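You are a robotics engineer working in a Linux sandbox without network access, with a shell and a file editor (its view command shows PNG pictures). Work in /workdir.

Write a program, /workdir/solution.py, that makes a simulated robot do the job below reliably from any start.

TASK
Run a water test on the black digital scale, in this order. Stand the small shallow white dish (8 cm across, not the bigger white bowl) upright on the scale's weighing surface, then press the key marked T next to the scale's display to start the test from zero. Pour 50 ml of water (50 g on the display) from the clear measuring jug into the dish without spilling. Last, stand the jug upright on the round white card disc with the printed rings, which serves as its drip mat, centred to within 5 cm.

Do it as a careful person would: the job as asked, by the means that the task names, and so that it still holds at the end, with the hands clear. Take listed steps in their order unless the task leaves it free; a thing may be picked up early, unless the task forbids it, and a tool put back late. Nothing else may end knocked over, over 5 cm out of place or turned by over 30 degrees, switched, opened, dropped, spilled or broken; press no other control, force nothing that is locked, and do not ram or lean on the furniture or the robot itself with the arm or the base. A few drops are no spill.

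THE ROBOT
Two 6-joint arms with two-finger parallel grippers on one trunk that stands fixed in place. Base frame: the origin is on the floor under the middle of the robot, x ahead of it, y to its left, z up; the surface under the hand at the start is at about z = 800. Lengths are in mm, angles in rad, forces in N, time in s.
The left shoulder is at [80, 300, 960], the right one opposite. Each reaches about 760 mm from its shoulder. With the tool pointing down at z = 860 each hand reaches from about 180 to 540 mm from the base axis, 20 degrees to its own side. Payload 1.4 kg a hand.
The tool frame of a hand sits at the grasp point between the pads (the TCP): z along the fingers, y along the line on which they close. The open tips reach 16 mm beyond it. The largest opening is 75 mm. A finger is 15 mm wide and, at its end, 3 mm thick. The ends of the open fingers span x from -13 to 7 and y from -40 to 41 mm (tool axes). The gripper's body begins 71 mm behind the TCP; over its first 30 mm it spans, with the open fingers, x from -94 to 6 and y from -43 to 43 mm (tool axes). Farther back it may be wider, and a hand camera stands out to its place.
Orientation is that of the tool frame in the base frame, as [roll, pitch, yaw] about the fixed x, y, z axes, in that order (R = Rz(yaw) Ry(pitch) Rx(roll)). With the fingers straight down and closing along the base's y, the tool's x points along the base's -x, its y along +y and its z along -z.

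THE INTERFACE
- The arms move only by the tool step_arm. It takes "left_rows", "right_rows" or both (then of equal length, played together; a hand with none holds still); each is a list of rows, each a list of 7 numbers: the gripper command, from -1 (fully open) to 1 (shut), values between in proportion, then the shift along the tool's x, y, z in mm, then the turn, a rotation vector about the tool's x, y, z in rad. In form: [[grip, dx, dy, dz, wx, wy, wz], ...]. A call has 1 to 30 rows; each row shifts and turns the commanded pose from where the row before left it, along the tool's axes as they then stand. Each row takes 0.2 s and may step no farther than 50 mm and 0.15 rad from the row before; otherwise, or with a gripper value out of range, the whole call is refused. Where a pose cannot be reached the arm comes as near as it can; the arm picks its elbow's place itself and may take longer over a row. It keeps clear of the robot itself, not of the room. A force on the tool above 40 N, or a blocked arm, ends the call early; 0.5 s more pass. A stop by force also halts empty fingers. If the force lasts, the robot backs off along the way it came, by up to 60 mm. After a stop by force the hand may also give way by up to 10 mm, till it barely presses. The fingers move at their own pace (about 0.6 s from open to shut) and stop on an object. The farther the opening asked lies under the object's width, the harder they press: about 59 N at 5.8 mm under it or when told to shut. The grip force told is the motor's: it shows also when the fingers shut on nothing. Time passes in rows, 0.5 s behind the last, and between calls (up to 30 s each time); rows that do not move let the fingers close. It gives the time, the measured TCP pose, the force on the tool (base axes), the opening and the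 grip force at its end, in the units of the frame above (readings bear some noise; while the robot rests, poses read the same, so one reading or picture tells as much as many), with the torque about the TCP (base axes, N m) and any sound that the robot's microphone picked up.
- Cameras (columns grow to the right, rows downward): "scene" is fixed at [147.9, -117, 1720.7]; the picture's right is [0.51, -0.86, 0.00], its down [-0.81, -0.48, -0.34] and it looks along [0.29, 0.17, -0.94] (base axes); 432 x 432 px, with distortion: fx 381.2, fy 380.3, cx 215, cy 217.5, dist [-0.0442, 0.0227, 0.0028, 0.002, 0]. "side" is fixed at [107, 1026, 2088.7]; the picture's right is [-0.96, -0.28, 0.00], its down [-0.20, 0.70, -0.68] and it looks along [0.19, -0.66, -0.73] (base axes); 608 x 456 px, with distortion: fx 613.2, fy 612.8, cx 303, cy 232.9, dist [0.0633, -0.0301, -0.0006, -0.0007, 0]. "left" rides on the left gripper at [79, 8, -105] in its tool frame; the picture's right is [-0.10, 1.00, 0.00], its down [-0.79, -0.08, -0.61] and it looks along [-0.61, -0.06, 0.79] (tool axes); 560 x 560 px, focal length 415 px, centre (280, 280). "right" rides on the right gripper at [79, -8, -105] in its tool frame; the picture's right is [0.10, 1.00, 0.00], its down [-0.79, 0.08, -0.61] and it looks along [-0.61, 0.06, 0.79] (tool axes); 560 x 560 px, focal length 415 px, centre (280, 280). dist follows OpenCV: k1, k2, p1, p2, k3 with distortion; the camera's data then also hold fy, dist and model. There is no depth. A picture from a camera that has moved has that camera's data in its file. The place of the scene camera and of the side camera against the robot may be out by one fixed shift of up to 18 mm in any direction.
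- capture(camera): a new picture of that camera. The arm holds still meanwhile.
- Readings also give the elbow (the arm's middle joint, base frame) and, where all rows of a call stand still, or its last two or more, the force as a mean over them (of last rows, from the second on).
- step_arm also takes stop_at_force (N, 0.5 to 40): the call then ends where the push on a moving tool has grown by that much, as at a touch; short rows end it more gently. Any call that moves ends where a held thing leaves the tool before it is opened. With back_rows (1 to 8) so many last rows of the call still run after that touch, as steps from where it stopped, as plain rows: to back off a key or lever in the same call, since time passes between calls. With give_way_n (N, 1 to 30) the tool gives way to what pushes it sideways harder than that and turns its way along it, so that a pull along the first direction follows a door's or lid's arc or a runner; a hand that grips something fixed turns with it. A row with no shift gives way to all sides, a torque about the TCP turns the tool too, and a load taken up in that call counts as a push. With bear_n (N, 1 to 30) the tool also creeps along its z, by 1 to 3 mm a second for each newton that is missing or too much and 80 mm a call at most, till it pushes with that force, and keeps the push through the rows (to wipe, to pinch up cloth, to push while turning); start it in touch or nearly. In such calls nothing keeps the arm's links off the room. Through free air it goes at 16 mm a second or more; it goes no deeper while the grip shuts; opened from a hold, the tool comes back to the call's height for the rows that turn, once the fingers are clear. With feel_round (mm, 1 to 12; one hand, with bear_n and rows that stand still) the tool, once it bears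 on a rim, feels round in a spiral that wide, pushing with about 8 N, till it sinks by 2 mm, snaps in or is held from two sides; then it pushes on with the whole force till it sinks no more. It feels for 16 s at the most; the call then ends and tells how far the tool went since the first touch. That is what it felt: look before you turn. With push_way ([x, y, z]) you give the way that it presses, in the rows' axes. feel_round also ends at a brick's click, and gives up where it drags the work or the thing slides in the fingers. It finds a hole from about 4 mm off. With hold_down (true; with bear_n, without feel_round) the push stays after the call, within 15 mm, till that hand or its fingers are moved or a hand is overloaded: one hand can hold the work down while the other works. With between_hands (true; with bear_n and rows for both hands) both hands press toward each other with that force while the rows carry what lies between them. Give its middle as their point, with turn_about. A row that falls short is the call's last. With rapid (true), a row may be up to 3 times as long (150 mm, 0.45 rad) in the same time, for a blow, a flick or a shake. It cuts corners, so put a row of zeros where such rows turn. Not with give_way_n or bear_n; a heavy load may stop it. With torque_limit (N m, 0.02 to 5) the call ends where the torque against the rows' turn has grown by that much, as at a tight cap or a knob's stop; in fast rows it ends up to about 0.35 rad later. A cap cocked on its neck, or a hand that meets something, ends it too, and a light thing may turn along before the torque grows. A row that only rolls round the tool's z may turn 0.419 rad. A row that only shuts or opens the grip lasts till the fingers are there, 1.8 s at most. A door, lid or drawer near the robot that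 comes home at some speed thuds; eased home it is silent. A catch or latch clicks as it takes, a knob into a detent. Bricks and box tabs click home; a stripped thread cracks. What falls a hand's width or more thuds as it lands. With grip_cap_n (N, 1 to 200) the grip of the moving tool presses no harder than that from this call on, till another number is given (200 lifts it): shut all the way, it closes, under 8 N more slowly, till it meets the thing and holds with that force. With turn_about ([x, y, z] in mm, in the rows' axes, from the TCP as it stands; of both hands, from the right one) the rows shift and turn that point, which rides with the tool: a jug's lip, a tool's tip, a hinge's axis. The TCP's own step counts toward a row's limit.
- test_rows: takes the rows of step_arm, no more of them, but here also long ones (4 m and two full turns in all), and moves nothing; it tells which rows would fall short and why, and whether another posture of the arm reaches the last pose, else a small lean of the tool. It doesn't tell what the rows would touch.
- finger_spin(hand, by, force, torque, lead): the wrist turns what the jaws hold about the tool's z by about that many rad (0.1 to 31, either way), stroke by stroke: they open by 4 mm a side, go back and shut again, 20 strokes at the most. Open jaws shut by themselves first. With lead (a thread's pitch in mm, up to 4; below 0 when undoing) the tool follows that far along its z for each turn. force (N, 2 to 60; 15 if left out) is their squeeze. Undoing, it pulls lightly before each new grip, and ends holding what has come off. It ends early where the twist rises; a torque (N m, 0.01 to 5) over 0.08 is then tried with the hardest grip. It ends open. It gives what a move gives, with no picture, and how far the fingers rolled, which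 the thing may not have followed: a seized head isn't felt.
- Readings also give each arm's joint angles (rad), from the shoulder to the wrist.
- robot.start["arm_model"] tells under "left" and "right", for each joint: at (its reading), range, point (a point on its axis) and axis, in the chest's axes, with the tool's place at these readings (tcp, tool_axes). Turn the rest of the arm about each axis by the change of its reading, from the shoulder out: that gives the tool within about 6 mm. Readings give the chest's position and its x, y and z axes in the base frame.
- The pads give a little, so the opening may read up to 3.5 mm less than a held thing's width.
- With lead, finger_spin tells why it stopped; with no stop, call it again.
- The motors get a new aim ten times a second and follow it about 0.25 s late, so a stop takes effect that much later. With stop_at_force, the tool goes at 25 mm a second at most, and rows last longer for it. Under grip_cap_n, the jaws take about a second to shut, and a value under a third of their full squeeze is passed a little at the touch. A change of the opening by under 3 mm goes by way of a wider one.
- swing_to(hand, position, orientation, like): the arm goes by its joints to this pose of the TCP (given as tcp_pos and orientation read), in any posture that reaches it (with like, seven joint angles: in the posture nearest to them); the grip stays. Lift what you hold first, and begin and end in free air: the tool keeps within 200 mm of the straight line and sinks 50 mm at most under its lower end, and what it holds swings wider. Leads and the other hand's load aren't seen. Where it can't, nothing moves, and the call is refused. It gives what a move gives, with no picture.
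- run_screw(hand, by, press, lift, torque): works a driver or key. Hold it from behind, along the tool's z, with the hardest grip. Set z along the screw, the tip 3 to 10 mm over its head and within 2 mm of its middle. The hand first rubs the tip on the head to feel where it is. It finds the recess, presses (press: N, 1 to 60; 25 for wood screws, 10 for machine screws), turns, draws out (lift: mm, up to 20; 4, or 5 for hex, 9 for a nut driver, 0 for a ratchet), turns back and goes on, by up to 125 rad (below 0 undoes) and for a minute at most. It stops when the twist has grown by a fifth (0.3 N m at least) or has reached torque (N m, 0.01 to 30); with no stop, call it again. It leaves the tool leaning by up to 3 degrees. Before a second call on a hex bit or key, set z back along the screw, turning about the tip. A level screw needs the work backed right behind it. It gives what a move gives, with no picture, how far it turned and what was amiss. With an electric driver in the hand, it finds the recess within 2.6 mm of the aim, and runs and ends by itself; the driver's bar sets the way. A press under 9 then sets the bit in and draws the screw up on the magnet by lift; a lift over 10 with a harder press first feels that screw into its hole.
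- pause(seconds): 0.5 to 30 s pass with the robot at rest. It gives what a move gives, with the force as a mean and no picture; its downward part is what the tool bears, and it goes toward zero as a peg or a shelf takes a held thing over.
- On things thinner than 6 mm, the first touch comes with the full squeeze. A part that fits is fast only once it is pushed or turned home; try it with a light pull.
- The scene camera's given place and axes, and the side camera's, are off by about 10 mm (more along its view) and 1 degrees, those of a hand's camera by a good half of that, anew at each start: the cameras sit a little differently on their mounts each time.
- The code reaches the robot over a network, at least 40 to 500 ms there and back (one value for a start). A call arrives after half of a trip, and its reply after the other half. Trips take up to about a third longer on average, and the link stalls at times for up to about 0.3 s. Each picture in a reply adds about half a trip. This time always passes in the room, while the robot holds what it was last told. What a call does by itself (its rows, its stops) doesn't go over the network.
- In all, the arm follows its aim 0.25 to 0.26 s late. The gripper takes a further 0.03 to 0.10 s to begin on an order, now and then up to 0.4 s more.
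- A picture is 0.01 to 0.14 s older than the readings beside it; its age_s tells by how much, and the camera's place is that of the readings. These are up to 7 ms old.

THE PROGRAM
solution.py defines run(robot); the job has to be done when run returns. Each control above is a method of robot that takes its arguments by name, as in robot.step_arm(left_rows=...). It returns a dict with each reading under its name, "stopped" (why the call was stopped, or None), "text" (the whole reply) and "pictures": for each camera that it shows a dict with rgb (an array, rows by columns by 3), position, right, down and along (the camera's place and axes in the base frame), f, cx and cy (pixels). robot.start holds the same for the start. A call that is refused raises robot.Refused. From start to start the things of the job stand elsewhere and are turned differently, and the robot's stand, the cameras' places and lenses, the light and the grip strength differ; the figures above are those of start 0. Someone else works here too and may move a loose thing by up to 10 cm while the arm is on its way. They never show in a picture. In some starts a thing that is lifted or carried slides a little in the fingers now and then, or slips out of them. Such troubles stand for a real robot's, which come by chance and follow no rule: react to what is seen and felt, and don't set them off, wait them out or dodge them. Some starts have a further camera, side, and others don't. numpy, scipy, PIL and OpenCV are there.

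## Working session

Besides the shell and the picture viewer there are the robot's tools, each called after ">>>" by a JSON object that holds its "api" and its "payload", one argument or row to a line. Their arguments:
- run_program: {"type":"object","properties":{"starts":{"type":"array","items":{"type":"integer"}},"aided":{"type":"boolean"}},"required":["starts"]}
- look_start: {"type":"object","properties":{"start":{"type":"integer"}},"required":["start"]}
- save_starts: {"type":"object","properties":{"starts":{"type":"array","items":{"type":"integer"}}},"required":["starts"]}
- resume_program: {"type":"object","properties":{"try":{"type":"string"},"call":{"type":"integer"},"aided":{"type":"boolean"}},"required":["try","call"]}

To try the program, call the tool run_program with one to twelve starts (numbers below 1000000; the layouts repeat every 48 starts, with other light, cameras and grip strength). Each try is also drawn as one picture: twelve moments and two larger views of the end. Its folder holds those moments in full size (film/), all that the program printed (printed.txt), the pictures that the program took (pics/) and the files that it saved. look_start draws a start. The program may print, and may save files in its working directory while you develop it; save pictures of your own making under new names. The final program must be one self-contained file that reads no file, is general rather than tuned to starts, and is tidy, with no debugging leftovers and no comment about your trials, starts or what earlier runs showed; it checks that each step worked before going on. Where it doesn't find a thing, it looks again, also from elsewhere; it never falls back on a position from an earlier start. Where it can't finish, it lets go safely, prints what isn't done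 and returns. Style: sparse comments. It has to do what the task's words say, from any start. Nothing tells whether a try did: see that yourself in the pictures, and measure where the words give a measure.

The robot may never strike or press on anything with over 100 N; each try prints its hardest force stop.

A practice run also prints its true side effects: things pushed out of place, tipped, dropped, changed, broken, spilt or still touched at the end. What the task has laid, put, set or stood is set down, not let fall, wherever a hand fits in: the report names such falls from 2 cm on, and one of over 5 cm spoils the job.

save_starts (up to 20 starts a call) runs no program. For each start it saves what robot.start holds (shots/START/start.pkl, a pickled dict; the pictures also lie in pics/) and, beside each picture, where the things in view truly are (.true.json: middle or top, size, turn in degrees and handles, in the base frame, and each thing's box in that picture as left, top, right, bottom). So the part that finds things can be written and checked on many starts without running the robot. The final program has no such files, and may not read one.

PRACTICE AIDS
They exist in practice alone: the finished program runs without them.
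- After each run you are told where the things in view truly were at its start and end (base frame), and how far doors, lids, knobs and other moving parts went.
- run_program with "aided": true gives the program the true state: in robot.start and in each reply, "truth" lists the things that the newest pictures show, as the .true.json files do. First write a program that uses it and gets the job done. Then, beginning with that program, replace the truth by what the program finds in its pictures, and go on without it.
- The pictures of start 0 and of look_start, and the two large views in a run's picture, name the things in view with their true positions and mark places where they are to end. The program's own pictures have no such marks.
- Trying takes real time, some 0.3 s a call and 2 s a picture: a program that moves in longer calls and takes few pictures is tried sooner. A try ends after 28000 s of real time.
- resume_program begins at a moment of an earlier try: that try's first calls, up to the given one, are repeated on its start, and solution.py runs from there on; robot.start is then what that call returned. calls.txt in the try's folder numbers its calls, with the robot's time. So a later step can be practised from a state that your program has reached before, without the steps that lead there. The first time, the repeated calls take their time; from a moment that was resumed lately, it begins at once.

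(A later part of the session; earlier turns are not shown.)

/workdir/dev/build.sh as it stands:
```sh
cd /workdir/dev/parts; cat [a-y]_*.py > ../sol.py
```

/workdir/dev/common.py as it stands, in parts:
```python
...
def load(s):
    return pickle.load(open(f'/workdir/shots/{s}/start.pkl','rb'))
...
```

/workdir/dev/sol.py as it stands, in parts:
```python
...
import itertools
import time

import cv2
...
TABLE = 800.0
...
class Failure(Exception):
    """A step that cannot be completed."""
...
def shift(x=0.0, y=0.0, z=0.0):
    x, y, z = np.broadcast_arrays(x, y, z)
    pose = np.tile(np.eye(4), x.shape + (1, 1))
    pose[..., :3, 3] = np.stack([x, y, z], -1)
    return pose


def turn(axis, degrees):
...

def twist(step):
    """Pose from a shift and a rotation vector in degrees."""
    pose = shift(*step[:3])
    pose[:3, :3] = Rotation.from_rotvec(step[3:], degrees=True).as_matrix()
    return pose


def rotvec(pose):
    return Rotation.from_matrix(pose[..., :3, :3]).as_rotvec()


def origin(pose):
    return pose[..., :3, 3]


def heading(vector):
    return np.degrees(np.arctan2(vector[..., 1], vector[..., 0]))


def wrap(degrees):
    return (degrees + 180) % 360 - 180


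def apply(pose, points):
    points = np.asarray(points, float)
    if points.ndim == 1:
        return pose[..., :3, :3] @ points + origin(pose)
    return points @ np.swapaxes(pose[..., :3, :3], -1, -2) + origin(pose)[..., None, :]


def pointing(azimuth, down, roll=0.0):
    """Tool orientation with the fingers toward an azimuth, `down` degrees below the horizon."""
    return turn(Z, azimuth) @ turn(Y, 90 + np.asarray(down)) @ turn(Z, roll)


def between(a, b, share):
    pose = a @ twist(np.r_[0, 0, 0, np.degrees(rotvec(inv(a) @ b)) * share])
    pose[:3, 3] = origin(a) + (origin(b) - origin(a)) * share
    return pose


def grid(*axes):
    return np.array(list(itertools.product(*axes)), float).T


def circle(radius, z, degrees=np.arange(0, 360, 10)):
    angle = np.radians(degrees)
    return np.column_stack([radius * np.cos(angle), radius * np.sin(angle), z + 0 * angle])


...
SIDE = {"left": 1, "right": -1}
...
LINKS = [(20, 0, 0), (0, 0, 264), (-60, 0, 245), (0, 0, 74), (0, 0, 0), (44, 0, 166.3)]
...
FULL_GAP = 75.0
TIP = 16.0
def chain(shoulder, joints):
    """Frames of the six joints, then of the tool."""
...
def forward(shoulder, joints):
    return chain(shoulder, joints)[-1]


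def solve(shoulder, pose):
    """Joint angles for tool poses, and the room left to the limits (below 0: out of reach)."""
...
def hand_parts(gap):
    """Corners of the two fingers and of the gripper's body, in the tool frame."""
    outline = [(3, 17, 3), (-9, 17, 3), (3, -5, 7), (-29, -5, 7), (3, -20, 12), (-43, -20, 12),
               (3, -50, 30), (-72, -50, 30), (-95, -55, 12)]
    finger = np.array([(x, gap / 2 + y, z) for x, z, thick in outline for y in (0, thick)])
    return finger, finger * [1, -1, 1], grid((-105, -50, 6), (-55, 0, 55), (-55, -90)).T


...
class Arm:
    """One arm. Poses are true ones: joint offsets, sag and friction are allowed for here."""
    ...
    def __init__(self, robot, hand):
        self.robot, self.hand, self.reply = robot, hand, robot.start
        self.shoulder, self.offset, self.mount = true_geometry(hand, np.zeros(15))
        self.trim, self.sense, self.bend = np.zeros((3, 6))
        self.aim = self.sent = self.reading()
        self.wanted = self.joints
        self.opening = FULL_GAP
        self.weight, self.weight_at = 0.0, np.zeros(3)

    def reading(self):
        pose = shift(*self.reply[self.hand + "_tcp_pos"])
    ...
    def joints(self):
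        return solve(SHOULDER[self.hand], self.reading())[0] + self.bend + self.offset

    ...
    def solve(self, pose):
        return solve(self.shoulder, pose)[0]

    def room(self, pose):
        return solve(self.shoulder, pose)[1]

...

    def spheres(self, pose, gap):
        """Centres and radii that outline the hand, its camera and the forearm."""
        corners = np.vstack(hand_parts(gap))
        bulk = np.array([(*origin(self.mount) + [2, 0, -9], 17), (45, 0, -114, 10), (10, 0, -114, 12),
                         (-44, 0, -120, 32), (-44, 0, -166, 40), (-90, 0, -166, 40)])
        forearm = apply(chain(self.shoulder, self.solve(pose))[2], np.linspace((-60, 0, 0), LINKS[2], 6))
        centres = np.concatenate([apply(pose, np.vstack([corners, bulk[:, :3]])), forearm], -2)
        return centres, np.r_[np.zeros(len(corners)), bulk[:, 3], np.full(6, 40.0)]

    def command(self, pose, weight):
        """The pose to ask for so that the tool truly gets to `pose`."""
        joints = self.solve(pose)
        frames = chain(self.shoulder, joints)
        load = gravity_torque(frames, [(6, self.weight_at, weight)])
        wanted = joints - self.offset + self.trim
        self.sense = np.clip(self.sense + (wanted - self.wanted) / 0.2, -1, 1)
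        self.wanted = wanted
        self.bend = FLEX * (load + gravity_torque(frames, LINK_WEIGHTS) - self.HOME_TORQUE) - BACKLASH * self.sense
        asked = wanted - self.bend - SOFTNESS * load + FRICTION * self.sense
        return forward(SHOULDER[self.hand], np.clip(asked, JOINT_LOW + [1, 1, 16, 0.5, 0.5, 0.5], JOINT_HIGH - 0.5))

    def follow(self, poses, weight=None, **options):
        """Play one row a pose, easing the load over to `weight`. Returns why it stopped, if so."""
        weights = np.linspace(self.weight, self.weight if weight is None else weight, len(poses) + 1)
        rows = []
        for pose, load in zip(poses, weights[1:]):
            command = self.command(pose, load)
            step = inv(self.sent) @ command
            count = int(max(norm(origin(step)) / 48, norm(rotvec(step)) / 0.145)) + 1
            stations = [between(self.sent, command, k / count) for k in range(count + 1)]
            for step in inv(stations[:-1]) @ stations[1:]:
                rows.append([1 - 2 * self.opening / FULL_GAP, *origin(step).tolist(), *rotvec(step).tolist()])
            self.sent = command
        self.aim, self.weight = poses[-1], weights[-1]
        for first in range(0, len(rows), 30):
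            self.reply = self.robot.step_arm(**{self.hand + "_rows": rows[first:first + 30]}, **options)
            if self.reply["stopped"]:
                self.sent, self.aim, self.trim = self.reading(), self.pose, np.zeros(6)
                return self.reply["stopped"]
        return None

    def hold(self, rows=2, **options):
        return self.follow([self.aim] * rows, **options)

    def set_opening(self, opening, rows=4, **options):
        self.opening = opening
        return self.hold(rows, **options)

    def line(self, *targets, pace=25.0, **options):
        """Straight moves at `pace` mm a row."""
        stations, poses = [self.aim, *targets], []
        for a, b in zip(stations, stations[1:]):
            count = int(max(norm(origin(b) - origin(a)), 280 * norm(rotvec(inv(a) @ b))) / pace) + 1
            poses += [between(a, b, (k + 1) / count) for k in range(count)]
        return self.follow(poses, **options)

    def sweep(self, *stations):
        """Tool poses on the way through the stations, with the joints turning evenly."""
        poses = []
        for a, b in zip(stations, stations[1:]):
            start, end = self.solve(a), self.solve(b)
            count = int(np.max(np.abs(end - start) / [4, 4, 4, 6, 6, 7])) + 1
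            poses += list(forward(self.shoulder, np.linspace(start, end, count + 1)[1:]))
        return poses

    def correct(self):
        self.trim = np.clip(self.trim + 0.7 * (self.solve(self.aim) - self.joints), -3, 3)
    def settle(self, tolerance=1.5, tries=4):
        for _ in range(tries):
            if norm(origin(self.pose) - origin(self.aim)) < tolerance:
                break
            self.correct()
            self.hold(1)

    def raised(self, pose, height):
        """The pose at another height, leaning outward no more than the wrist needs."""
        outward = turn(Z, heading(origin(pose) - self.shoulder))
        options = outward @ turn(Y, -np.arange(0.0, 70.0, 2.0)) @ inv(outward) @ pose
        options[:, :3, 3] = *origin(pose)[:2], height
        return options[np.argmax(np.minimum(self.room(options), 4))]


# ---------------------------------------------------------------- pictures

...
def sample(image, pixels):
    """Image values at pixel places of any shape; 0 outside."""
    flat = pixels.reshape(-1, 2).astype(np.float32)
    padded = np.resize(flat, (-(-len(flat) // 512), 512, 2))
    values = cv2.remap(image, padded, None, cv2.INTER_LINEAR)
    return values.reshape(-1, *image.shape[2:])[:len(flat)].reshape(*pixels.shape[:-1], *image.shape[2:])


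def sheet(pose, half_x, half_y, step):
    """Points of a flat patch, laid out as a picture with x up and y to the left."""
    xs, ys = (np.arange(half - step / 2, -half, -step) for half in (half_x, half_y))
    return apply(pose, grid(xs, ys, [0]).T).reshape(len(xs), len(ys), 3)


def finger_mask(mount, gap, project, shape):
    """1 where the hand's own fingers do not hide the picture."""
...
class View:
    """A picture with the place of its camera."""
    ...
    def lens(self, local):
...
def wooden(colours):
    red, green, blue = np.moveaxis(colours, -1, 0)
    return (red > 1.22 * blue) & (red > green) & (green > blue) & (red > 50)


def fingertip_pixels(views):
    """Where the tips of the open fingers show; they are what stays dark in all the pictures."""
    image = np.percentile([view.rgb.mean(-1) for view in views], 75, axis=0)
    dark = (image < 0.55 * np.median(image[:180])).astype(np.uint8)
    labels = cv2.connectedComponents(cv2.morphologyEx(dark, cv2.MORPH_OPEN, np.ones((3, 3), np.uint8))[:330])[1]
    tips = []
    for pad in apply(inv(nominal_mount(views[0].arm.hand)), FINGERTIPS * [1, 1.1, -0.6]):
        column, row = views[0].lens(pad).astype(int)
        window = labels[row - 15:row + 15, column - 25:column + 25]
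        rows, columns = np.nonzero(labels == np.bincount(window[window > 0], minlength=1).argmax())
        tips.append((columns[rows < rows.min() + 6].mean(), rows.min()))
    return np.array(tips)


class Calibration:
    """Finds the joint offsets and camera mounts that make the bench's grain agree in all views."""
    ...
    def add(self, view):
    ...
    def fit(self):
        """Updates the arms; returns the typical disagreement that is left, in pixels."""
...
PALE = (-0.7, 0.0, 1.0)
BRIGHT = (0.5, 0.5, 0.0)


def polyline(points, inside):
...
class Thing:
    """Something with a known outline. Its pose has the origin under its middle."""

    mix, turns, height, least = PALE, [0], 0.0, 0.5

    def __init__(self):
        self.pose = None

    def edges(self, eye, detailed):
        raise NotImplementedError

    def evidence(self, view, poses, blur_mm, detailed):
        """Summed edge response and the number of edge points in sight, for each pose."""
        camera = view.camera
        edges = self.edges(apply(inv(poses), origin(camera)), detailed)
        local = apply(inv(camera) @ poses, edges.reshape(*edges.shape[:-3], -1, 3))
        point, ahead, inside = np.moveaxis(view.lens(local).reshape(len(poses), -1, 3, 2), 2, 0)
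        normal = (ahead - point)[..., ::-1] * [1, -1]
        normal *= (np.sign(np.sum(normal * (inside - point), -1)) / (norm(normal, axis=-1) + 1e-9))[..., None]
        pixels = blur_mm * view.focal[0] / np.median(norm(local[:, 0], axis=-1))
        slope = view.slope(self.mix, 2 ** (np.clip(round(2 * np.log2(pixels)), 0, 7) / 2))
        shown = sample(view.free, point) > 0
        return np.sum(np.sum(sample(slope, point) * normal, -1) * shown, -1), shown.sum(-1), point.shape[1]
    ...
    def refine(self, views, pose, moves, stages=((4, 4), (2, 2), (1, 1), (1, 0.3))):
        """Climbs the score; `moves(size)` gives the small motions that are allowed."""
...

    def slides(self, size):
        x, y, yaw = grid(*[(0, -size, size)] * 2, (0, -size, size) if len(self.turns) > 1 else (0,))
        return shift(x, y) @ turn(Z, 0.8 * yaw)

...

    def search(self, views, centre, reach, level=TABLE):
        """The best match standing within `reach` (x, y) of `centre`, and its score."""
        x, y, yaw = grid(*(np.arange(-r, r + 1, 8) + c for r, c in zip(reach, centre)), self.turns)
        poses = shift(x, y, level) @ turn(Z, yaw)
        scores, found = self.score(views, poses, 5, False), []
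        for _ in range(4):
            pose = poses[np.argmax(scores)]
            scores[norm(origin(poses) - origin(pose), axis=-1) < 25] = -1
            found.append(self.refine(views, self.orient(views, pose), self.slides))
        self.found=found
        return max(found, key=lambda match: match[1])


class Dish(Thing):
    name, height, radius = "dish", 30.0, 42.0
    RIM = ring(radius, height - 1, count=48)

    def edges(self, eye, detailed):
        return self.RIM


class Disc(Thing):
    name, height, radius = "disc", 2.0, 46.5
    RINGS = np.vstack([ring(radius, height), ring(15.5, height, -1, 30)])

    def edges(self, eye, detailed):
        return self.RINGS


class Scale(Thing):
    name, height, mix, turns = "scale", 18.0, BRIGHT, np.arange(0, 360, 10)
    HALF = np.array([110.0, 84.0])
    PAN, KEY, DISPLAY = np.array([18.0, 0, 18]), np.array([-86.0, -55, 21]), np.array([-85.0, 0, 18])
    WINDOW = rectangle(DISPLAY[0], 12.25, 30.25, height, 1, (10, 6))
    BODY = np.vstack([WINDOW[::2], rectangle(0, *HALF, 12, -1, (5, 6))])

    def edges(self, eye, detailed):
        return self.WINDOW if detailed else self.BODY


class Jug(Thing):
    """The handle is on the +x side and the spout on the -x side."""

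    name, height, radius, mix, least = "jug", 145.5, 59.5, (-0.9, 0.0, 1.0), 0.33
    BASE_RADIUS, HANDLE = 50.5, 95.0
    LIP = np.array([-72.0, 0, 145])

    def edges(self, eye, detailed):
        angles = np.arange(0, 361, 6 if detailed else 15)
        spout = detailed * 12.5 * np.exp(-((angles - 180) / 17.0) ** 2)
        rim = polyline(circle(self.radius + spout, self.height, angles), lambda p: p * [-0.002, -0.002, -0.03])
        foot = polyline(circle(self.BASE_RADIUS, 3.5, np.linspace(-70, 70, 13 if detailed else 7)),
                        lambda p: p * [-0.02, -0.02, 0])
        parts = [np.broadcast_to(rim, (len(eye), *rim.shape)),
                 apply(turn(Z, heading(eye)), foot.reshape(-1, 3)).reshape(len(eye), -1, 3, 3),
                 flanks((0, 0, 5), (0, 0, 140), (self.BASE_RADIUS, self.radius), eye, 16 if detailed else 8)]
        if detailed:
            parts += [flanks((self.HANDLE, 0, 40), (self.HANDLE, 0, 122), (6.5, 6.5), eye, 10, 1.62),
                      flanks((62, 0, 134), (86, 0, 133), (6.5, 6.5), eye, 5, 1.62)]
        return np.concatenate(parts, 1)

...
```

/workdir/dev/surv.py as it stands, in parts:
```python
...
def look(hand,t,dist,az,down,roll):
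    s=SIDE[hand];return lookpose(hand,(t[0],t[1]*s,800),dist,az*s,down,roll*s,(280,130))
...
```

View /workdir/dev/m.png

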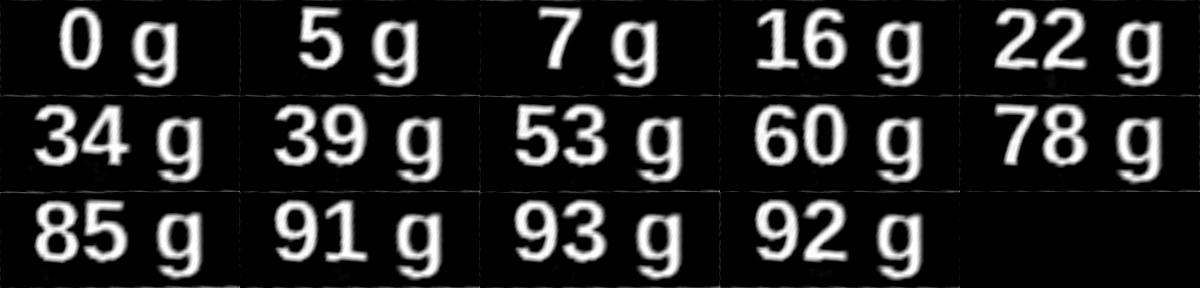

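```bash
cd /workdir/dev/parts; mv z_run.py ../z_run_old.py
python3 - <<'E'
import re
def sub(f,a,b,n=1):
    s=open(f).read();assert a in s,(f,a);open(f,'w').write(s.replace(a,b,n))
sub('a_geometry.py','''def twist(step):
    """Pose from a shift and a rotation vector in degrees."""
    pose = shift(*step[:3])
    pose[:3, :3] = Rotation.from_rotvec(step[3:], degrees=True).as_matrix()
''','''def twist(step):
    """Pose from a shift and a rotation vector in degrees."""
    pose = shift(*step.T[:3])
    pose[..., :3, :3] = Rotation.from_rotvec(step[..., 3:], degrees=True).as_matrix()
''')
sub('a_geometry.py','''def grid(*axes):''','''def straight(stations, pace):
    """Poses along straight lines through the stations, at most `pace` apart."""
    poses = []
    for a, b in zip(stations, stations[1:]):
        count = int(max(norm(origin(b) - origin(a)), 280 * norm(rotvec(inv(a) @ b))) / pace) + 1
        poses += [between(a, b, (k + 1) / count) for k in range(count)]
    return np.array(poses)


def prism(beside, above):
    """Distance to an upright prism, from the distances to its outline and its top."""
    return np.hypot(np.maximum(beside, 0), np.maximum(above, 0)) + np.minimum(np.maximum(beside, above), 0)


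def grid(*axes):''')
sub('a_geometry.py','import time\n','')
s=open('b_arm.py').read()
i=s.index('    def line(self');j=s.index('    def sweep(')
s=s[:i]+'''    def line(self, *targets, pace=25.0, **options):
        self.follow(straight([self.aim, *targets], pace), **options)

'''+s[j:]
s=s.replace('''        return poses

    def correct''','''        return np.array(poses)

    def correct''')
s=s.replace('''        """Play one row a pose, easing the load over to `weight`. Returns why it stopped, if so."""''','''        """Plays one row a pose, easing the load over to `weight`."""''')
s=s.replace('''                return self.reply["stopped"]
        return None
''','''                raise Failure(f"the {self.hand} arm was stopped: {self.reply['stopped']}")
''')
s=s.replace("        return self.follow([self.aim] * rows, **options)","        self.follow([self.aim] * rows, **options)")
s=s.replace("        return self.hold(rows, **options)","        self.hold(rows, **options)")
s=s.replace('''        self.weight, self.weight_at = 0.0, np.zeros(3)
''','''        self.weight, self.weight_at = 0.0, np.zeros(3)
        self.held = self.grip = self.view = None
''')
i=s.index('    def spheres(');j=s.index('    def command(')
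s=s[:i]+'''    def forearm(self, poses):
        return apply(chain(self.shoulder, self.solve(poses))[2], np.linspace((-60, 0, 0), LINKS[2], 5))

    def spheres(self, poses):
        """Centres and radii that outline the hand, its camera and the forearm."""
        corners = np.vstack(hand_parts(self.opening))
        bulk = np.array([(*origin(self.mount) + [2, 0, -9], 17), (45, 0, -114, 10), (10, 0, -114, 12),
                         (-44, 0, -120, 32), (-44, 0, -166, 40), (-90, 0, -166, 40)])
        centres = np.concatenate([apply(poses, np.vstack([corners, bulk[:, :3]])), self.forearm(poses)], -2)
        return centres, np.r_[np.zeros(len(corners)), bulk[:, 3], np.full(5, 40.0)]

    def skeleton(self, poses):
        points = [(0, 0, -20), (-45, 0, -75), (50, 0, -110), (-44, 0, -166)]
        return np.concatenate([apply(poses, points), self.forearm(poses)], -2)

'''+s[j:]
s=s.replace('''    def raised(self''','''    def look(self, rest=2):
        if rest:
            self.hold(rest)
        self.view = View(self.robot.capture(camera=self.hand)["pictures"][self.hand], self)
        return self.view

    def raised(self''')
open('b_arm.py','w').write(s)

sub('c_view.py','''def fingertip_pixels''','''def bare_wood(view, points):
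    """Which points of a sheet show the bench's own colour in this view."""
    colours, shown = view.colours(points)
    if view.arm:
        shown &= norm(points - origin(view.camera), axis=-1) < 700
    typical = shown & wooden(colours)
    if not typical.any():
        return typical
    logs = np.log(cv2.GaussianBlur(colours, (0, 0), 0.7) + 8)
    red, green, blue = np.moveaxis(logs - np.median(logs[typical], axis=0), -1, 0)
    return shown & (np.abs(red - blue - 0.04) < 0.22) & (np.abs(red + blue - 2 * green) < 0.12) & (red > -0.8)


def fingertip_pixels''')
sub('d_things.py','        self.found=found\n','')
sub('d_things.py','''    def edges(self, eye, detailed):
        raise NotImplementedError
''','''    def edges(self, eye, detailed):
        raise NotImplementedError

    def outline(self, local):
        return norm(local[..., :2], axis=-1) - self.radius

    def distance(self, points):
        local = apply(inv(self.pose), points)
        return prism(self.outline(local), local[..., 2] - self.height)

    def hull(self):
        angles = np.arange(0, 360, 30)
        return np.vstack([circle(self.foot, 0, angles), circle(self.radius, self.height, angles)])
''')
sub('d_things.py','''    def slides(self, size):
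        x, y, yaw = grid(*[(0, -size, size)] * 2''','''    def fit(self, views, pose, pivot, spread):
        """Like refine, for a thing that may also lean about `pivot`: samples ever closer to the best."""
        random, mean, cover = np.random.default_rng(0), np.zeros(6), np.eye(6)
        for blur_mm in (4, 4, 3, 3, 2, 2, 2, 1.4, 1.4, 1, 1, 1):
            steps = random.multivariate_normal(mean, cover, 240)
            poses = pose @ shift(*pivot) @ twist(steps * spread) @ shift(*-pivot)
            scores = self.score(views, poses, blur_mm)
            best = np.argsort(0.004 * np.sum(steps ** 2, 1) - scores)[:36]
            mean, cover = steps[best].mean(0), 0.7 * np.cov(steps[best].T) + 0.3 * cover
        return poses[best[0]], scores[best[0]]

    def slides(self, size):
        x, y, yaw = grid(*[(0, -size, size)] * 2''')
sub('d_things.py','''    def search(self, views, centre, reach, level=TABLE):
        """The best match standing within `reach` (x, y) of `centre`, and its score."""
        x, y, yaw = grid(*(np.arange(-r, r + 1, 8) + c for r, c in zip(reach, centre)), self.turns)
        poses = shift(x, y, level) @ turn(Z, yaw)
''','''    def search(self, views, centre, reach, level):
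        """The best match within `reach` (x, y) of `centre`, standing at `level(x, y)`, and its score."""
        x, y, yaw = grid(*(np.arange(-r, r + 1, 8) + c for r, c in zip(reach, centre)), self.turns)
        poses = shift(x, y, level(x, y)) @ turn(Z, yaw)
''')
sub('d_things.py','''    name, height, radius = "dish", 30.0, 42.0
''','''    name, height, radius, foot, least = "dish", 30.0, 42.0, 26.0, 0.56
    weight, weight_at = 0.85, (0, 0, 12)
''')
sub('d_things.py','''    name, height, radius = "disc", 2.0, 46.5
''','''    name, height, radius, foot, least = "disc", 2.0, 46.5, 46.5, 0.5
''')
sub('d_things.py','''    name, height, mix, turns = "scale", 18.0, BRIGHT, np.arange(0, 360, 10)
''','''    """The display is on the -x side."""

    name, height, least, mix, turns = "scale", 18.0, 0.58, BRIGHT, np.arange(0, 360, 10)
''')
sub('d_things.py','''        return self.WINDOW if detailed else self.BODY
''','''        return self.WINDOW if detailed else self.BODY

    def outline(self, local):
        return prism(*np.moveaxis(np.abs(local[..., :2]) - self.HALF, -1, 0))

    def hull(self):
        return self.BODY[:, 0]

    def read(self, view, pose):
        """The grams on the display, or None."""
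        green = view.colours(sheet(pose @ shift(*self.DISPLAY), 12, 30, 0.25))[0][..., 1] + 1
        ink = 1 - green / cv2.GaussianBlur(cv2.dilate(green, np.ones((25, 25))), (0, 0), 6)
        ink = np.pad(ink[4:-4, 4:-4], 12)
        matches = np.array([cv2.matchTemplate(ink, glyph, cv2.TM_CCOEFF_NORMED)[8:20].max(0) for glyph in GLYPHS])
        for sign, count in itertools.product((1, -1), (3, 2, 1)):
            columns = 65 + 7 * (1 - sign) + 47.6 * (np.arange(count) - (count - 1) / 2)
            scores = np.array([matches[:, column - 5:column + 6].max(1) for column in columns.round().astype(int)])
            if scores.max(1).min() > 0.8:
                return sign * int("".join(map(str, scores.argmax(1))))
        return None
''')
sub('d_things.py','''    name, height, radius, mix, least = "jug", 145.5, 59.5, (-0.9, 0.0, 1.0), 0.33
    BASE_RADIUS, HANDLE = 50.5, 95.0
''','''    name, height, radius, foot, least, mix = "jug", 145.5, 59.5, 50.5, 0.38, (-0.9, 0.0, 1.0)
    weight, weight_at = 6.0, (0, 0, 40)
    HANDLE = 95.0
''')
s=open('d_things.py').read().replace('self.BASE_RADIUS','self.foot')
s=s.replace('''    def slides(self, size):
        x, y, yaw = grid(*[(0, -size, size)] * 3)''','''    def outline(self, local):
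        along = local[..., 0] - np.clip(local[..., 0], -self.radius, self.HANDLE - 5)
        return np.minimum(super().outline(local), np.hypot(along, local[..., 1]) - 12)

    def hull(self):
        return np.vstack([super().hull(), self.LIP, (self.HANDLE + 7, 0, 35), (self.HANDLE + 7, 0, 138)])

    def slides(self, size):
        x, y, yaw = grid(*[(0, -size, size)] * 3)''')
G='''000003c00ff01ff83c383c3c381c781c781e781e781e781e781e781e781c381c381c3c3c1e780ff007e0000000000000
0000000007c00fc03fc039c021c001c001c001c001c001c001c001c001c001c001c001c003fc3ffe3ffe000000000000
000007c01ff83ffc3c3c381c001c001c003c007c00f801f003e007c00f001e003c003c007ffc7ffe7ffc000000000000
000003801ff03ff83c7c783c003c003c003c00f803e003e003f8003c001c001e781e783c3e7c3ff80ff0000000000000
0000000000f801f801f803f803f807380e380e381c38383838387078707e7fff7fff0038003800380038000000000000
00001fc03ffc3ff83c0038003800380039e03ff83ffc3c3c001e001e001e001e301e783c3c7c1ff80ff0000000000000
000003800ff01ff83e3c3c183800780078007bf07ff87e7c783c781e781e781e381e3c3c1e7c1ff807f0000000000000
00007fc07ffc7ffc003c003c0038007000f000e001e001c003c003800780078007000f000f000f000f00000000000000
000003801ff03ff83c3c783c781c383c383c1ff80ff01ff03c3c781c781e781e781e781e3c3c3ff80ff0000000000000
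000007c01ff03ff83c78783c781c781c781c781e783e3efe1ffe0f9c001c001c003c38383ef81ff00fe0000000000000'''.split()
s=s.replace('''BRIGHT = (0.5, 0.5, 0.0)
''','''BRIGHT = (0.5, 0.5, 0.0)
DIGITS = (  # 0 to 9 in the display's typeface, as 22 rows of 16 bits
'''+''.join(f'    "{g[:88]}",\n' for g in G)+''')
GLYPHS = [cv2.resize(np.unpackbits(list(map(np.uint8, bytes.fromhex(bits)))).reshape(22, 16).astype(np.float32),
                     (48, 66)) for bits in DIGITS]
''')
s=s.replace("np.unpackbits(list(map(np.uint8, bytes.fromhex(bits))))","np.unpackbits(np.frombuffer(bytes.fromhex(bits), np.uint8))")
s=s.replace('''GLYPHS = [cv2.resize(np.unpackbits(np.frombuffer(bytes.fromhex(bits), np.uint8)).reshape(22, 16).astype(np.float32),
                     (48, 66)) for bits in DIGITS]''','''GLYPHS = [cv2.resize(np.float32(bits), (48, 66)) for bits in
          np.unpackbits(np.frombuffer(bytes.fromhex("".join(DIGITS)), np.uint8)).reshape(10, 22, 16)]''')
s=s.replace('''    mix, turns, height, least = PALE, [0], 0.0, 0.5
''','''    mix, turns = PALE, [0]
    name = height = radius = foot = least = None  # least: the score that counts as seen
''')
open('d_things.py','w').write(s)
E
cat > e_bench.py <<'E'


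# ---------------------------------------------------------------- bench

class Bench:
    """Where there is bare wood, and how far a point is from whatever stands about."""

    STEP = 4.0
    AREA = sheet(shift(550, 0, TABLE), 400, 640, STEP)

    def __init__(self, things):
        self.things = things
        self.bare = np.zeros(self.AREA.shape[:2], bool)
        self.front = self.clutter = None

    def map(self, views):
        for view in views:
            self.bare |= bare_wood(view, self.AREA)
        middle = np.abs(self.AREA[0, :, Y]) < 350
        self.front = self.AREA[self.bare[:, middle].mean(1) > 0.6, 0, X].min()
        for thing in self.things:
            self.bare |= thing.outline(apply(inv(thing.pose), self.AREA)) < 20 + 0.25 * thing.height
        taken = np.uint8(~self.bare & (self.AREA[..., X] > self.front + 20))
        taken = cv2.morphologyEx(taken, cv2.MORPH_OPEN, np.ones((3, 3), np.uint8))
        inside, outside = (cv2.distanceTransform(mask, cv2.DIST_L2, 5) for mask in (taken, 1 - taken))
        self.clutter = (outside - inside) * self.STEP

    def distance(self, points, skip=()):
        """Unknown things are taken to be low, except far out to the left, where tall ones stand."""
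        beside = sample(self.clutter, (self.AREA[0, 0, 1::-1] - points[..., 1::-1]) / self.STEP)
        above = points[..., Z] - TABLE
        nearest = np.minimum(prism(beside, above - 55), prism(np.maximum(beside, 390 - points[..., Y]), above - 280))
        for thing in self.things:
            if thing not in skip:
                nearest = np.minimum(nearest, thing.distance(points))
        return nearest
E
cat > f_robot.py <<'E'


# ---------------------------------------------------------------- looking, moving, gripping

PARK = np.array([0, -45, 108, 78, 0, 0.0])
SURVEY = [(300, 290, 1060, 0, 78, 0), (330, 250, 1070, -35, 70, -85), (380, 270, 1060, -5, 62, -25),
          (470, 230, 1060, -25, 55, 10), (400, 150, 1050, -55, 62, -20), (430, 150, 1050, 0, 62, 100),
          (330, 170, 1060, -25, 72, 65)]  # x, y, z, azimuth, down, roll of the left hand
ARMS_APART = 150.0
OPENING = 36.0


def best(scores, what):
    if np.max(scores) == -np.inf:
        raise Failure("there is no room to " + what)
    return np.argmax(scores)


def merit(room, clearance, least=5.0):
    """Rates ways by their room to the joint limits and their clearance."""
    return np.where((room > 1) & (clearance > least), np.minimum(room, 10) + np.minimum(clearance, 30) / 3, -np.inf)


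class Worker:
    """The skills that the job is built from."""

    def __init__(self, robot):
        self.robot = robot
        self.arms = {hand: Arm(robot, hand) for hand in SIDE}
        self.left, self.right = self.arms.values()
        self.things = self.scale, self.dish, self.disc, self.jug = Scale(), Dish(), Disc(), Jug()
        self.bench = Bench(self.things)

    def other(self, arm):
        return self.right if arm is self.left else self.left

    def apart(self, arm, points):
        other = self.other(arm)
        return norm(points[..., None, :] - other.skeleton(other.aim), axis=-1).min((-1, -2))

    def clearance(self, arm, poses, skip=()):
        centres, radii = arm.spheres(poses)
        gaps = np.minimum(self.bench.distance(centres, skip), centres[..., Z] - TABLE + 8) - radii
        return np.minimum(gaps.min(-1), self.apart(arm, arm.skeleton(poses)) - ARMS_APART)

    def travel(self, arm, goal):
        """Moves the empty hand by the lowest way that keeps clear."""
        routes = [arm.sweep(arm.aim, goal)]
        for height in (950, 1000, 1040, 1080):
            stops = [arm.raised(pose, max(height, pose[2, 3])) for pose in (arm.aim, goal)]
            routes.append(arm.sweep(arm.aim, *stops, goal))
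        routes.append(arm.sweep(arm.aim, stops[0], forward(arm.shoulder, PARK), stops[1], goal))
        ends = self.clearance(arm, np.array([arm.aim, goal]))
        margins = []
        for route in routes:
            away = norm(origin(route)[:, None] - origin(np.array([arm.aim, goal])), axis=-1)
            needed = np.minimum((ends - 3 + 0.15 * away).min(1), 35)
            margins.append(min(np.min(self.clearance(arm, route) - needed), 0))
        arm.follow(routes[np.argmax(margins)])

    def park(self, arm):
        arm.opening = FULL_GAP
        self.travel(arm, forward(arm.shoulder, PARK))

    def level(self, thing):
        def height(x, y):
            if thing is not self.dish:
                return TABLE
            on_scale = self.scale.outline(apply(inv(self.scale.pose), np.stack([x, y, 0 * x], -1))) < 0
            return TABLE + self.scale.height * on_scale
        return height

    def survey(self, calibrate=False):
        """Looks the whole bench over with all cameras and finds the things that are not held."""
        views, arms = [], [arm for arm in self.arms.values() if not arm.held]
        for arm in arms:
            side = SIDE[arm.hand]
            for x, y, z, azimuth, down, roll in SURVEY:
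                pose = shift(x, y * side, z) @ pointing(azimuth * side, down, roll * side)
                if self.apart(arm, arm.skeleton(pose)) > ARMS_APART:
                    arm.follow(arm.sweep(arm.aim, pose))
                    views.append(arm.look())
            arm.follow(arm.sweep(arm.aim, forward(arm.shoulder, PARK)))
        if calibrate:
            calibration = Calibration(self.arms)
            for view in views:
                calibration.add(view)
            for hand, arm in self.arms.items():
                calibration.tips[hand] = fingertip_pixels([view for view in views if view.arm is arm])
            calibration.fit()
        overview = View(self.robot.capture(camera="scene")["pictures"]["scene"])
        for thing in self.things:
            if not any(arm.held is thing for arm in self.arms.values()):
                self.find(thing, views, overview)
        self.bench.map(views + [overview])

    def find(self, thing, views, overview):
        whole, level = ((550, 0), (320, 520)), self.level(thing)
        hint, hint_score = thing.search([overview], *whole, level)
        pose, score = thing.search(views, origin(hint), (56, 56), level)
        if score < thing.least:
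            pose, score = thing.search(views, *whole, level)
        thing.pose = hint if score < min(thing.least, hint_score) else pose

    def viewpoints(self, arm, points, distance, skip):
        """Free hand poses whose camera takes in the points, with their ratings."""
        target = (points.min(0) + points.max(0)) / 2
        azimuth, down, roll, stretch, row = grid(range(-75, 76, 15), range(35, 90, 10), range(-105, 106, 35),
                                                 (0.85, 1, 1.2, 1.5), (0.25, 0.38))
        poses = pointing(heading(target - arm.shoulder) + azimuth, down, roll)
        rays = np.column_stack([0 * row, -row, 1 + 0 * row]) * (distance * stretch)[:, None]
        poses[:, :3, 3] = target - apply(poses @ arm.mount, rays[:, None])[:, 0]
        free = finger_mask(arm.mount, FULL_GAP, arm.view.lens, arm.view.free.shape)
        free = cv2.erode(free, np.ones((31, 31), np.uint8), borderValue=0)
        shown = sample(free, arm.view.lens(apply(inv(poses @ arm.mount), points))).mean(-1)
        keep = (arm.room(poses) > 2) & (shown > 0.6)
        poses, shown, stretch = poses[keep], shown[keep], stretch[keep]
        eyes = origin(poses @ arm.mount)
        sight = np.linspace(eyes, target, 10, axis=1)[:, 1:-2]
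        hidden = np.minimum(self.bench.distance(sight, skip).min(1), self.apart(arm, sight) - 60) < 20
        elevation = np.degrees(np.arcsin((eyes - target)[:, Z] / norm(eyes - target, axis=1)))
        rating = (merit(arm.room(poses), self.clearance(arm, poses), 20) / 10 + 12 * shown - 3 * stretch - 4 * hidden
                  - np.abs(elevation - 52) / 12 - np.abs(arm.solve(poses) - arm.joints).max(1) / 150)
        return poses, rating

    def inspect(self, arm, thing, count):
        """Pictures of a thing from `count` sides, taken from above the height of the jug."""
        points, views = apply(thing.pose, thing.hull()), []
        arm.opening = FULL_GAP
        for _ in range(count):
            poses, rating = self.viewpoints(arm, points, 270 + 0.6 * thing.height, [thing])
            lowest = np.min(arm.spheres(poses)[0][..., Z], axis=1)
            rating -= np.clip(TABLE + self.jug.height + 30 - lowest, 0, None) / 8
            for view in views:
                rating += np.minimum(norm(origin(poses @ arm.mount) - origin(view.camera), axis=1), 220) / 50
            self.travel(arm, poses[best(rating, "look at the " + thing.name)])
            views.append(arm.look())
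        return views

    def locate(self, arm, thing, count=1):
        """Finds a thing afresh from close by; if it is not near, anywhere on the bench."""
        for attempt in range(5):
            last = origin(thing.pose)
            pose, score = thing.search(self.inspect(arm, thing, count), last, (128, 128), self.level(thing))
            if score >= thing.least:
                thing.pose = pose
                if norm(origin(pose) - last) < 40:
                    return
            elif count < 3:
                count = 3
            else:
                for idle in self.arms.values():
                    if not idle.held:
                        self.park(idle)
                self.survey()
        raise Failure(f"the {thing.name} cannot be found")

    def confirm(self, arm, thing):
        """Checks from where the hand is that the thing has stayed, and corrects its pose."""
        pose, score = thing.refine([arm.look()], thing.pose, thing.slides)
        if score < 0.8 * thing.least or norm(origin(pose) - origin(thing.pose)) > 20:
            raise Failure(f"the {thing.name} is not where it was")
        thing.pose = pose

    def approach(self, grip):
        """Tool poses in the thing's frame: two places to look from, then the grip."""
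        if np.all(grip[..., 2, 2] < -0.5):
            return [grip @ shift(z=-125), grip @ shift(z=-55), grip]
        return [shift(y=-70, z=100) @ grip @ turn(Y, 25), shift(y=-45) @ grip, grip]

    def rate_grip(self, arm, thing, poses, grips):
        tools = np.stack([poses @ stage for stage in self.approach(grips)])
        return merit(arm.room(tools).min(0), self.clearance(arm, tools, [thing]).min(0))

    def grasp(self, arm, thing, grip, squeeze):
        far, near, _ = self.approach(grip)
        arm.opening = OPENING
        self.travel(arm, thing.pose @ far)
        self.confirm(arm, thing)
        arm.line(thing.pose @ near)
        try:
            self.confirm(arm, thing)
        except Failure:
            arm.line(thing.pose @ far)
            raise
        arm.line(thing.pose @ near, thing.pose @ grip, pace=12)
        arm.settle()
        arm.held, arm.grip = thing, grip
        arm.set_opening(0, 7, grip_cap_n=squeeze)
        self.check_grip(arm)
        arm.weight_at = apply(inv(grip), thing.weight_at)
        arm.hold(5, weight=thing.weight)

    def check_grip(self, arm):
        if not 1.5 < arm.gap < 20:
            raise Failure(f"the {arm.held.name} is not in the hand")

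    def measure_grip(self, arm, view):
        """Finds how the held thing truly hangs in the hand."""
        thing = arm.held
        pose, score = thing.fit([view], arm.pose @ inv(arm.grip), origin(arm.grip), np.array([5, 5, 5, 3, 3, 3]))
        if score > thing.least:
            arm.grip = inv(pose) @ arm.pose

    def carry(self, arm, goal):
        """Takes the held thing to a pose, no higher than it has to go."""
        thing, routes = arm.held, []
        ends = [arm.aim @ inv(arm.grip), goal]
        for height in TABLE + np.array([20, 32, 50, 75, 110, 175]):
            stops = [shift(z=max(height - end[2, 3], 0)) @ end for end in ends]
            poses = straight(stops, 15)
            clearance = min(self.bench.distance(apply(poses, thing.hull()), [thing]).min(),
                            self.clearance(arm, poses @ arm.grip, [thing]).min())
            routes.append((min(clearance, 12) + 10 * min(arm.room(poses @ arm.grip).min(), 0), stops))
        stops = max(routes, key=lambda route: route[0])[1]
        arm.follow(np.concatenate([straight([ends[0], stops[0]], 6), straight(stops, 13),
                                   straight([stops[1], goal], 6)]) @ arm.grip)
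        self.check_grip(arm)

    def set_down(self, arm, spot):
        self.carry(arm, shift(z=14) @ spot)
        arm.settle(2, 2)
        arm.line(shift(z=-2) @ spot @ arm.grip, pace=4)
        arm.hold(5, weight=0)
        arm.held.pose = spot
        self.release(arm)

    def release(self, arm):
        far, near, _ = self.approach(arm.grip)
        frame = arm.aim @ inv(arm.grip)
        arm.held, arm.weight = None, 0.0
        arm.set_opening(OPENING, 5, grip_cap_n=200)
        arm.follow(np.concatenate([straight([arm.aim, frame @ near], 10), straight([frame @ near, frame @ far], 25)]))
E
cat > g_job.py <<'E'


# ---------------------------------------------------------------- the job

TARGET = 50  # g
HANDLE_GRIP = shift(Jug.HANDLE, -3, 84) @ pointing(90, 14)
TILTS = np.array([0, 15, 30, 42, 52, 62])


def pouring_pose(spot, azimuth, tilt):
    """Jug pose with the spout toward `azimuth`; the lip is over `spot` from 40 degrees of tilt on."""
    pose = turn(Z, np.asarray(azimuth) + 180) @ shift(55 * np.clip(1 - tilt / 40, 0, 1)) @ turn(Y, -tilt)
    pose = shift(*np.moveaxis(spot, -1, 0)) @ pose @ shift(*-Jug.LIP)
    pose[..., 2, 3] += spot[..., 2] + 13 - apply(pose, (-Jug.foot, 0, 0))[..., 2]
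    return pose


class Job(Worker):
    def __init__(self, robot):
        super().__init__(robot)
        self.display = None

    def prepare(self):
        for arm in self.arms.values():
            if arm is self.left and arm.joints[0] > 5:
                arm.follow(arm.sweep(arm.aim, forward(arm.shoulder, arm.joints * [0, 1, 1, 1, 1, 0])))
            arm.line(*[arm.raised(arm.aim, z) for z in np.linspace(arm.aim[2, 3], 1040, 7)[1:]])
            arm.follow(arm.sweep(arm.aim, forward(arm.shoulder, PARK)))
        self.survey(calibrate=True)

    # dish

    def plan_pour(self, centre):
        """Rating, lip position and spout direction for pouring into a dish standing at `centre`."""
        arm = self.right
        azimuth, short = grid(heading(centre - arm.shoulder) + np.arange(35, 91, 5), (3, 9, 15))
        spots = centre - apply(turn(Z, azimuth), (1, 0, 0)) * short[:, None]
        tools = np.stack([pouring_pose(spots, azimuth, tilt) @ HANDLE_GRIP for tilt in TILTS])
        rating = np.minimum(arm.room(tools).min(0), 10) - short / 2 - np.abs(azimuth - 80) / 30
        return max(zip(rating, spots, azimuth), key=lambda plan: plan[0])

    def dish_spot(self):
        """The pan's middle, or as near to it as the right arm can pour."""
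        spots = apply(self.scale.pose @ shift(*Scale.PAN), grid(*[range(-27, 28, 9)] * 2, [0]).T)
        middle = apply(self.scale.pose, Scale.PAN)
        return max(spots, key=lambda spot: self.plan_pour(spot)[0] - norm(spot - middle) / 4)

    def dish_on_pan(self):
        return np.abs(apply(inv(self.scale.pose), origin(self.dish.pose)) - Scale.PAN).max() < 36

    def place_dish(self):
        arm = self.left
        self.locate(arm, self.dish)
        for _ in range(3):
            if self.dish_on_pan():
                return
            spot, dish = self.dish_spot(), origin(self.dish.pose)
            down, here, there = grid((62, 58, 54, 50), range(-45, 46, 15), range(-15, 16, 15))
            grips = shift(-37, 0, 23) @ pointing(0, down, 90)
            starts = shift(*dish) @ turn(Z, heading(dish - arm.shoulder) + here)
            ends = shift(*spot) @ turn(Z, heading(spot - arm.shoulder) + there)
            arm.opening = OPENING
            rating = np.minimum(self.rate_grip(arm, self.dish, starts, grips), self.rate_grip(arm, self.dish, ends, grips))
            choice = best(rating + down - (np.abs(here) + np.abs(there)) / 20, "move the dish")
            self.dish.pose = starts[choice]
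            self.grasp(arm, self.dish, grips[choice], 20)
            self.carry(arm, shift(z=16) @ ends[choice])
            self.measure_grip(arm, arm.look())
            self.set_down(arm, ends[choice])
            self.locate(arm, self.dish)
        raise Failure("the dish does not stay on the pan")

    # display

    def watch(self, *others):
        """Points the left camera at the display, the dish and any other points."""
        arm = self.left
        window = apply(self.scale.pose, Scale.WINDOW[::4, 0])
        arm.opening = FULL_GAP
        points = np.vstack([window, apply(self.dish.pose, Dish.RIM[::8, 0]), *others])
        poses, rating = self.viewpoints(arm, points, 330 if others else 260, self.things)
        sight = origin(poses @ arm.mount) - window.mean(0)
        rating += np.minimum(sight[:, Z] / norm(sight, axis=1) ** 2 * 4000, 10)
        pixels = arm.view.lens(apply(inv(poses @ arm.mount), window))
        rating[np.any((pixels < 20) | (pixels > [540, 200]), (1, 2))] -= 20
        self.travel(arm, poses[best(rating, "watch the display")])
        view = arm.look()
        self.display, score = self.scale.search([view], origin(self.scale.pose), (16, 16), self.level(self.scale))
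        if score < self.scale.least:
            self.locate(arm, self.scale, 2)
            raise Failure("the scale is not where it was")
        return view

    def weigh(self):
        for _ in range(3):
            grams = self.scale.read(self.left.look(0), self.display)
            if grams is not None:
                return grams
        raise Failure("the display cannot be read")

    def tare(self):
        arm = self.left
        self.watch()
        for depth in (9, 12, 15):
            self.scale.pose = self.display
            key = apply(self.scale.pose, Scale.KEY)
            azimuth, down = grid(heading(key - arm.shoulder) + np.arange(-30, 31, 10), (70, 62, 54))
            touches = shift(*key) @ pointing(azimuth, down) @ shift(z=-TIP)
            arm.opening = 0
            rating = merit(arm.room(shift(z=60) @ touches), self.clearance(arm, touches, [self.scale]))
            touch = touches[best(rating + down / 8, "reach the T key")]
            self.travel(arm, shift(z=60) @ touch)
            arm.line(shift(z=9) @ touch, pace=12)
            arm.settle()
            for height in range(3, -depth - 1, -3):
                arm.line(shift(z=height) @ touch)
                if "click" in arm.reply["text"]:
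                    break
            arm.line(shift(z=60) @ touch, pace=15)
            self.watch()
            if min(abs(self.weigh()) for _ in range(2)) == 0:
                return
        raise Failure("the display does not go to zero")

    # jug

    def resting_places(self):
        """Jug poses on free wood from which the handle can be taken, with their ratings."""
        arm = self.right
        x, y, yaw = grid(range(400, 681, 20), range(-420, -59, 20), range(-110, -49, 15))
        spots = shift(x, y, TABLE)
        spots = spots @ turn(Z, heading(origin(spots) - arm.shoulder) + yaw)
        spots = spots[(x > self.bench.front + 75) & (arm.room(spots @ HANDLE_GRIP) > 2)]
        gaps = self.bench.distance(apply(spots, self.jug.hull() * [1, 1, 0]), [self.jug]).min(1)
        spots, gaps = spots[gaps > 10], gaps[gaps > 10]
        return spots, self.rate_grip(arm, self.jug, spots, HANDLE_GRIP) + np.minimum(gaps, 40) / 5

    def shift_jug(self, spots, rating):
        """Carries the jug by its rim to the best of the spots, or turns it part of the way."""
        arm, start = self.right, self.jug.pose
        rating = rating - norm(origin(spots) - origin(start), axis=1) / 40
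        spots, rating = (values[np.argsort(-rating)[:80]] for values in (spots, rating))
        around, facing, down = grid([*range(45, 140, 15), *range(-135, -40, 15)], (90, -90), (80, 70, 60))
        grips = turn(Z, around) @ shift(Jug.radius - 2, 0, 128) @ pointing(facing, down)
        taking = self.rate_grip(arm, self.jug, start, grips) + down / 10
        grips, taking = grips[taking > -np.inf], taking[taking > -np.inf]
        best(np.r_[taking, -np.inf], "take the jug by its rim")
        yaw = heading(start[:3, 0])
        for share in (1, 0.6, 0.3):
            turns = np.add.outer([0, 360, -360], wrap(heading(spots[:, :3, 0]) - yaw)).ravel() * share
            goals = shift(*np.tile(origin(spots), (3, 1)).T) @ turn(Z, yaw + turns)
            total = np.tile(rating, 3)[:, None] + taking - np.abs(turns)[:, None] / 40
            for part in np.linspace(0, 1, 7):
                way = shift(*(origin(start) + (origin(goals) - origin(start)) * part + [0, 0, 25]).T)
                total[arm.room((way @ turn(Z, yaw + turns * part))[:, None] @ grips) < 3] = -np.inf
            total[np.abs(turns) > 178] = -np.inf
            order = np.argsort(-total, axis=None)[:300]
            goal, grip = np.unravel_index(order, total.shape)
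            total = total[goal, grip] + self.rate_grip(arm, self.jug, goals[goal], grips[grip])
            if total.max() > -np.inf:
                break
        choice = best(total, "move the jug")
        self.grasp(arm, self.jug, grips[grip[choice]], 200)
        self.set_down(arm, goals[goal[choice]])

    def take_jug(self):
        """Takes the jug by its handle, first standing it where that can be done."""
        arm = self.right
        self.park(self.left)
        for _ in range(4):
            self.locate(arm, self.jug, 2)
            arm.opening = OPENING
            if self.rate_grip(arm, self.jug, self.jug.pose, HANDLE_GRIP) > 9:
                return self.grasp(arm, self.jug, HANDLE_GRIP, 200)
            self.shift_jug(*self.resting_places())
        raise Failure("the jug's handle stays out of reach")

    def pour(self):
        arm = self.right
        if not arm.held:
            self.take_jug()
        _, spot, azimuth = self.plan_pour(origin(self.dish.pose))
        self.carry(arm, pouring_pose(spot, azimuth, 0))
        view = self.watch(apply(pouring_pose(spot, azimuth, 40), self.jug.hull()[12::2]))
        self.dish.pose, score = self.dish.search([view], origin(self.dish.pose), (40, 40), self.level(self.dish))
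        if score < self.dish.least or not self.dish_on_pan():
            raise Failure("the dish is no longer on the pan")
        _, spot, azimuth = self.plan_pour(origin(self.dish.pose))

        def tip(*tilts):
            arm.follow([pouring_pose(spot, azimuth, tilt) @ arm.grip for tilt in tilts])

        for tilts in (range(0, 21, 2), range(22, 39, 2)):
            self.measure_grip(arm, self.left.look(0))
            tip(*tilts)
            arm.settle(2, 2)
        self.measure_grip(arm, self.left.look(0))
        tilt = 40
        try:
            grams = self.weigh()
            for _ in range(4):
                if grams < TARGET - 1:
                    tilt = self.dose(tip, tilt, grams)
                    arm.hold(8)
                    grams = np.median([self.weigh() for _ in range(3)])
        finally:
            tip(*range(38, -1, -2))
        print(f"poured {grams:.0f} g")

    def dose(self, tip, tilt, start):
        """Tips the jug just so far that the water keeps trickling, and back in time."""
        readings = []
        while tilt < 75:
            tip(tilt)
            grams = self.weigh()
            readings = readings[-3:] + [(self.right.reply["clock"], grams)]
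            rate = max(np.polyfit(*np.transpose(readings), 1)[0], 0) if len(readings) > 1 else 0
            if grams + 1.3 * rate >= TARGET - 0.3:
                tip(tilt - 2.5, tilt - 5)
                return tilt - 3
            wanted = np.clip((TARGET - grams) / 8, 0.5, 2.5)
            if grams < start + 2:
                tilt += 0.8 if start < 20 else 0.3
            elif rate < 0.7 * wanted:
                tilt += 0.25
            elif rate > 1.5 * wanted + 0.3:
                tilt -= 0.3
        raise Failure("the jug gives no more water")

    def disc_places(self):
        """Jug poses on the disc that can be reached with the handle held, with their ratings."""
        arm, disc = self.right, origin(self.disc.pose)
        outward = heading(disc - arm.shoulder)
        off, yaw = grid((0, -10, 10, -20, 20, -30), range(-150, -39, 10))
        spots = shift(*disc) @ turn(Z, outward) @ shift(off, 0, self.disc.height) @ turn(Z, yaw)
        gaps = self.bench.distance(apply(spots, self.jug.hull()), [self.jug, self.disc]).min(1)
        return spots, self.rate_grip(arm, self.jug, spots, HANDLE_GRIP) + np.minimum(gaps, 12) - np.abs(off) / 2

    def stand_jug(self):
        arm = self.right
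        if not arm.held:
            self.take_jug()
        self.locate(self.left, self.disc)
        self.park(self.left)
        spots, rating = self.disc_places()
        self.set_down(arm, spots[best(rating, "stand the jug on the disc")])
        self.locate(arm, self.jug, 2)
        if norm((origin(self.jug.pose) - origin(self.disc.pose))[:2]) > 38:
            raise Failure("the jug is not on the disc")

    def let_go(self):
        """Sets down whatever a hand still holds and opens it."""
        for arm in self.arms.values():
            if arm.held and arm.gap > 1.5:
                if arm.held is self.jug and arm.grip[2, 2] > -0.5:
                    spots, rating = self.resting_places()
                    self.set_down(arm, spots[np.argmax(rating)])
                else:
                    self.set_down(arm, arm.held.pose)
            elif arm.held:
                arm.held.pose = shift(*origin(arm.aim @ inv(arm.grip))[:2], TABLE)
                self.release(arm)


def run(robot):
    job = Job(robot)
    steps = [(job.prepare, "finding the things"), (job.place_dish, "standing the dish on the scale"),
             (job.tare, "pressing T"), (job.pour, "pouring 50 g"), (job.stand_jug, "standing the jug on its mat")]
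    for _ in range(8):
        try:
            job.let_go()
            while steps:
                steps[0][0]()
                steps.pop(0)
            break
        except (Failure, robot.Refused) as trouble:
            print(f"{steps[0][1]}: {trouble}")
    job.let_go()
    for arm in job.arms.values():
        job.park(arm)
    print("not done: " + ", ".join(name for _, name in steps) if steps else "done")
E
cd ..; sh build.sh; python3 - <<'E'
import pickle,sol,numpy as np
sc=sol.Scale()
for k in range(10,25):
    p=pickle.load(open(f'../runs/012_start0/e{k}.pkl','rb'))['pictures']['left'];V=sol.View(p);V.given=p['C']
    P,s=sc.refine([V],sol.shift(640,40,800),sc.slides);print(sc.read(V,P),end=' ')
E
wc -l sol.py
```

```text
0 0 5 7 16 22 34 39 53 60 78 85 91 93 92 1288 sol.py
```

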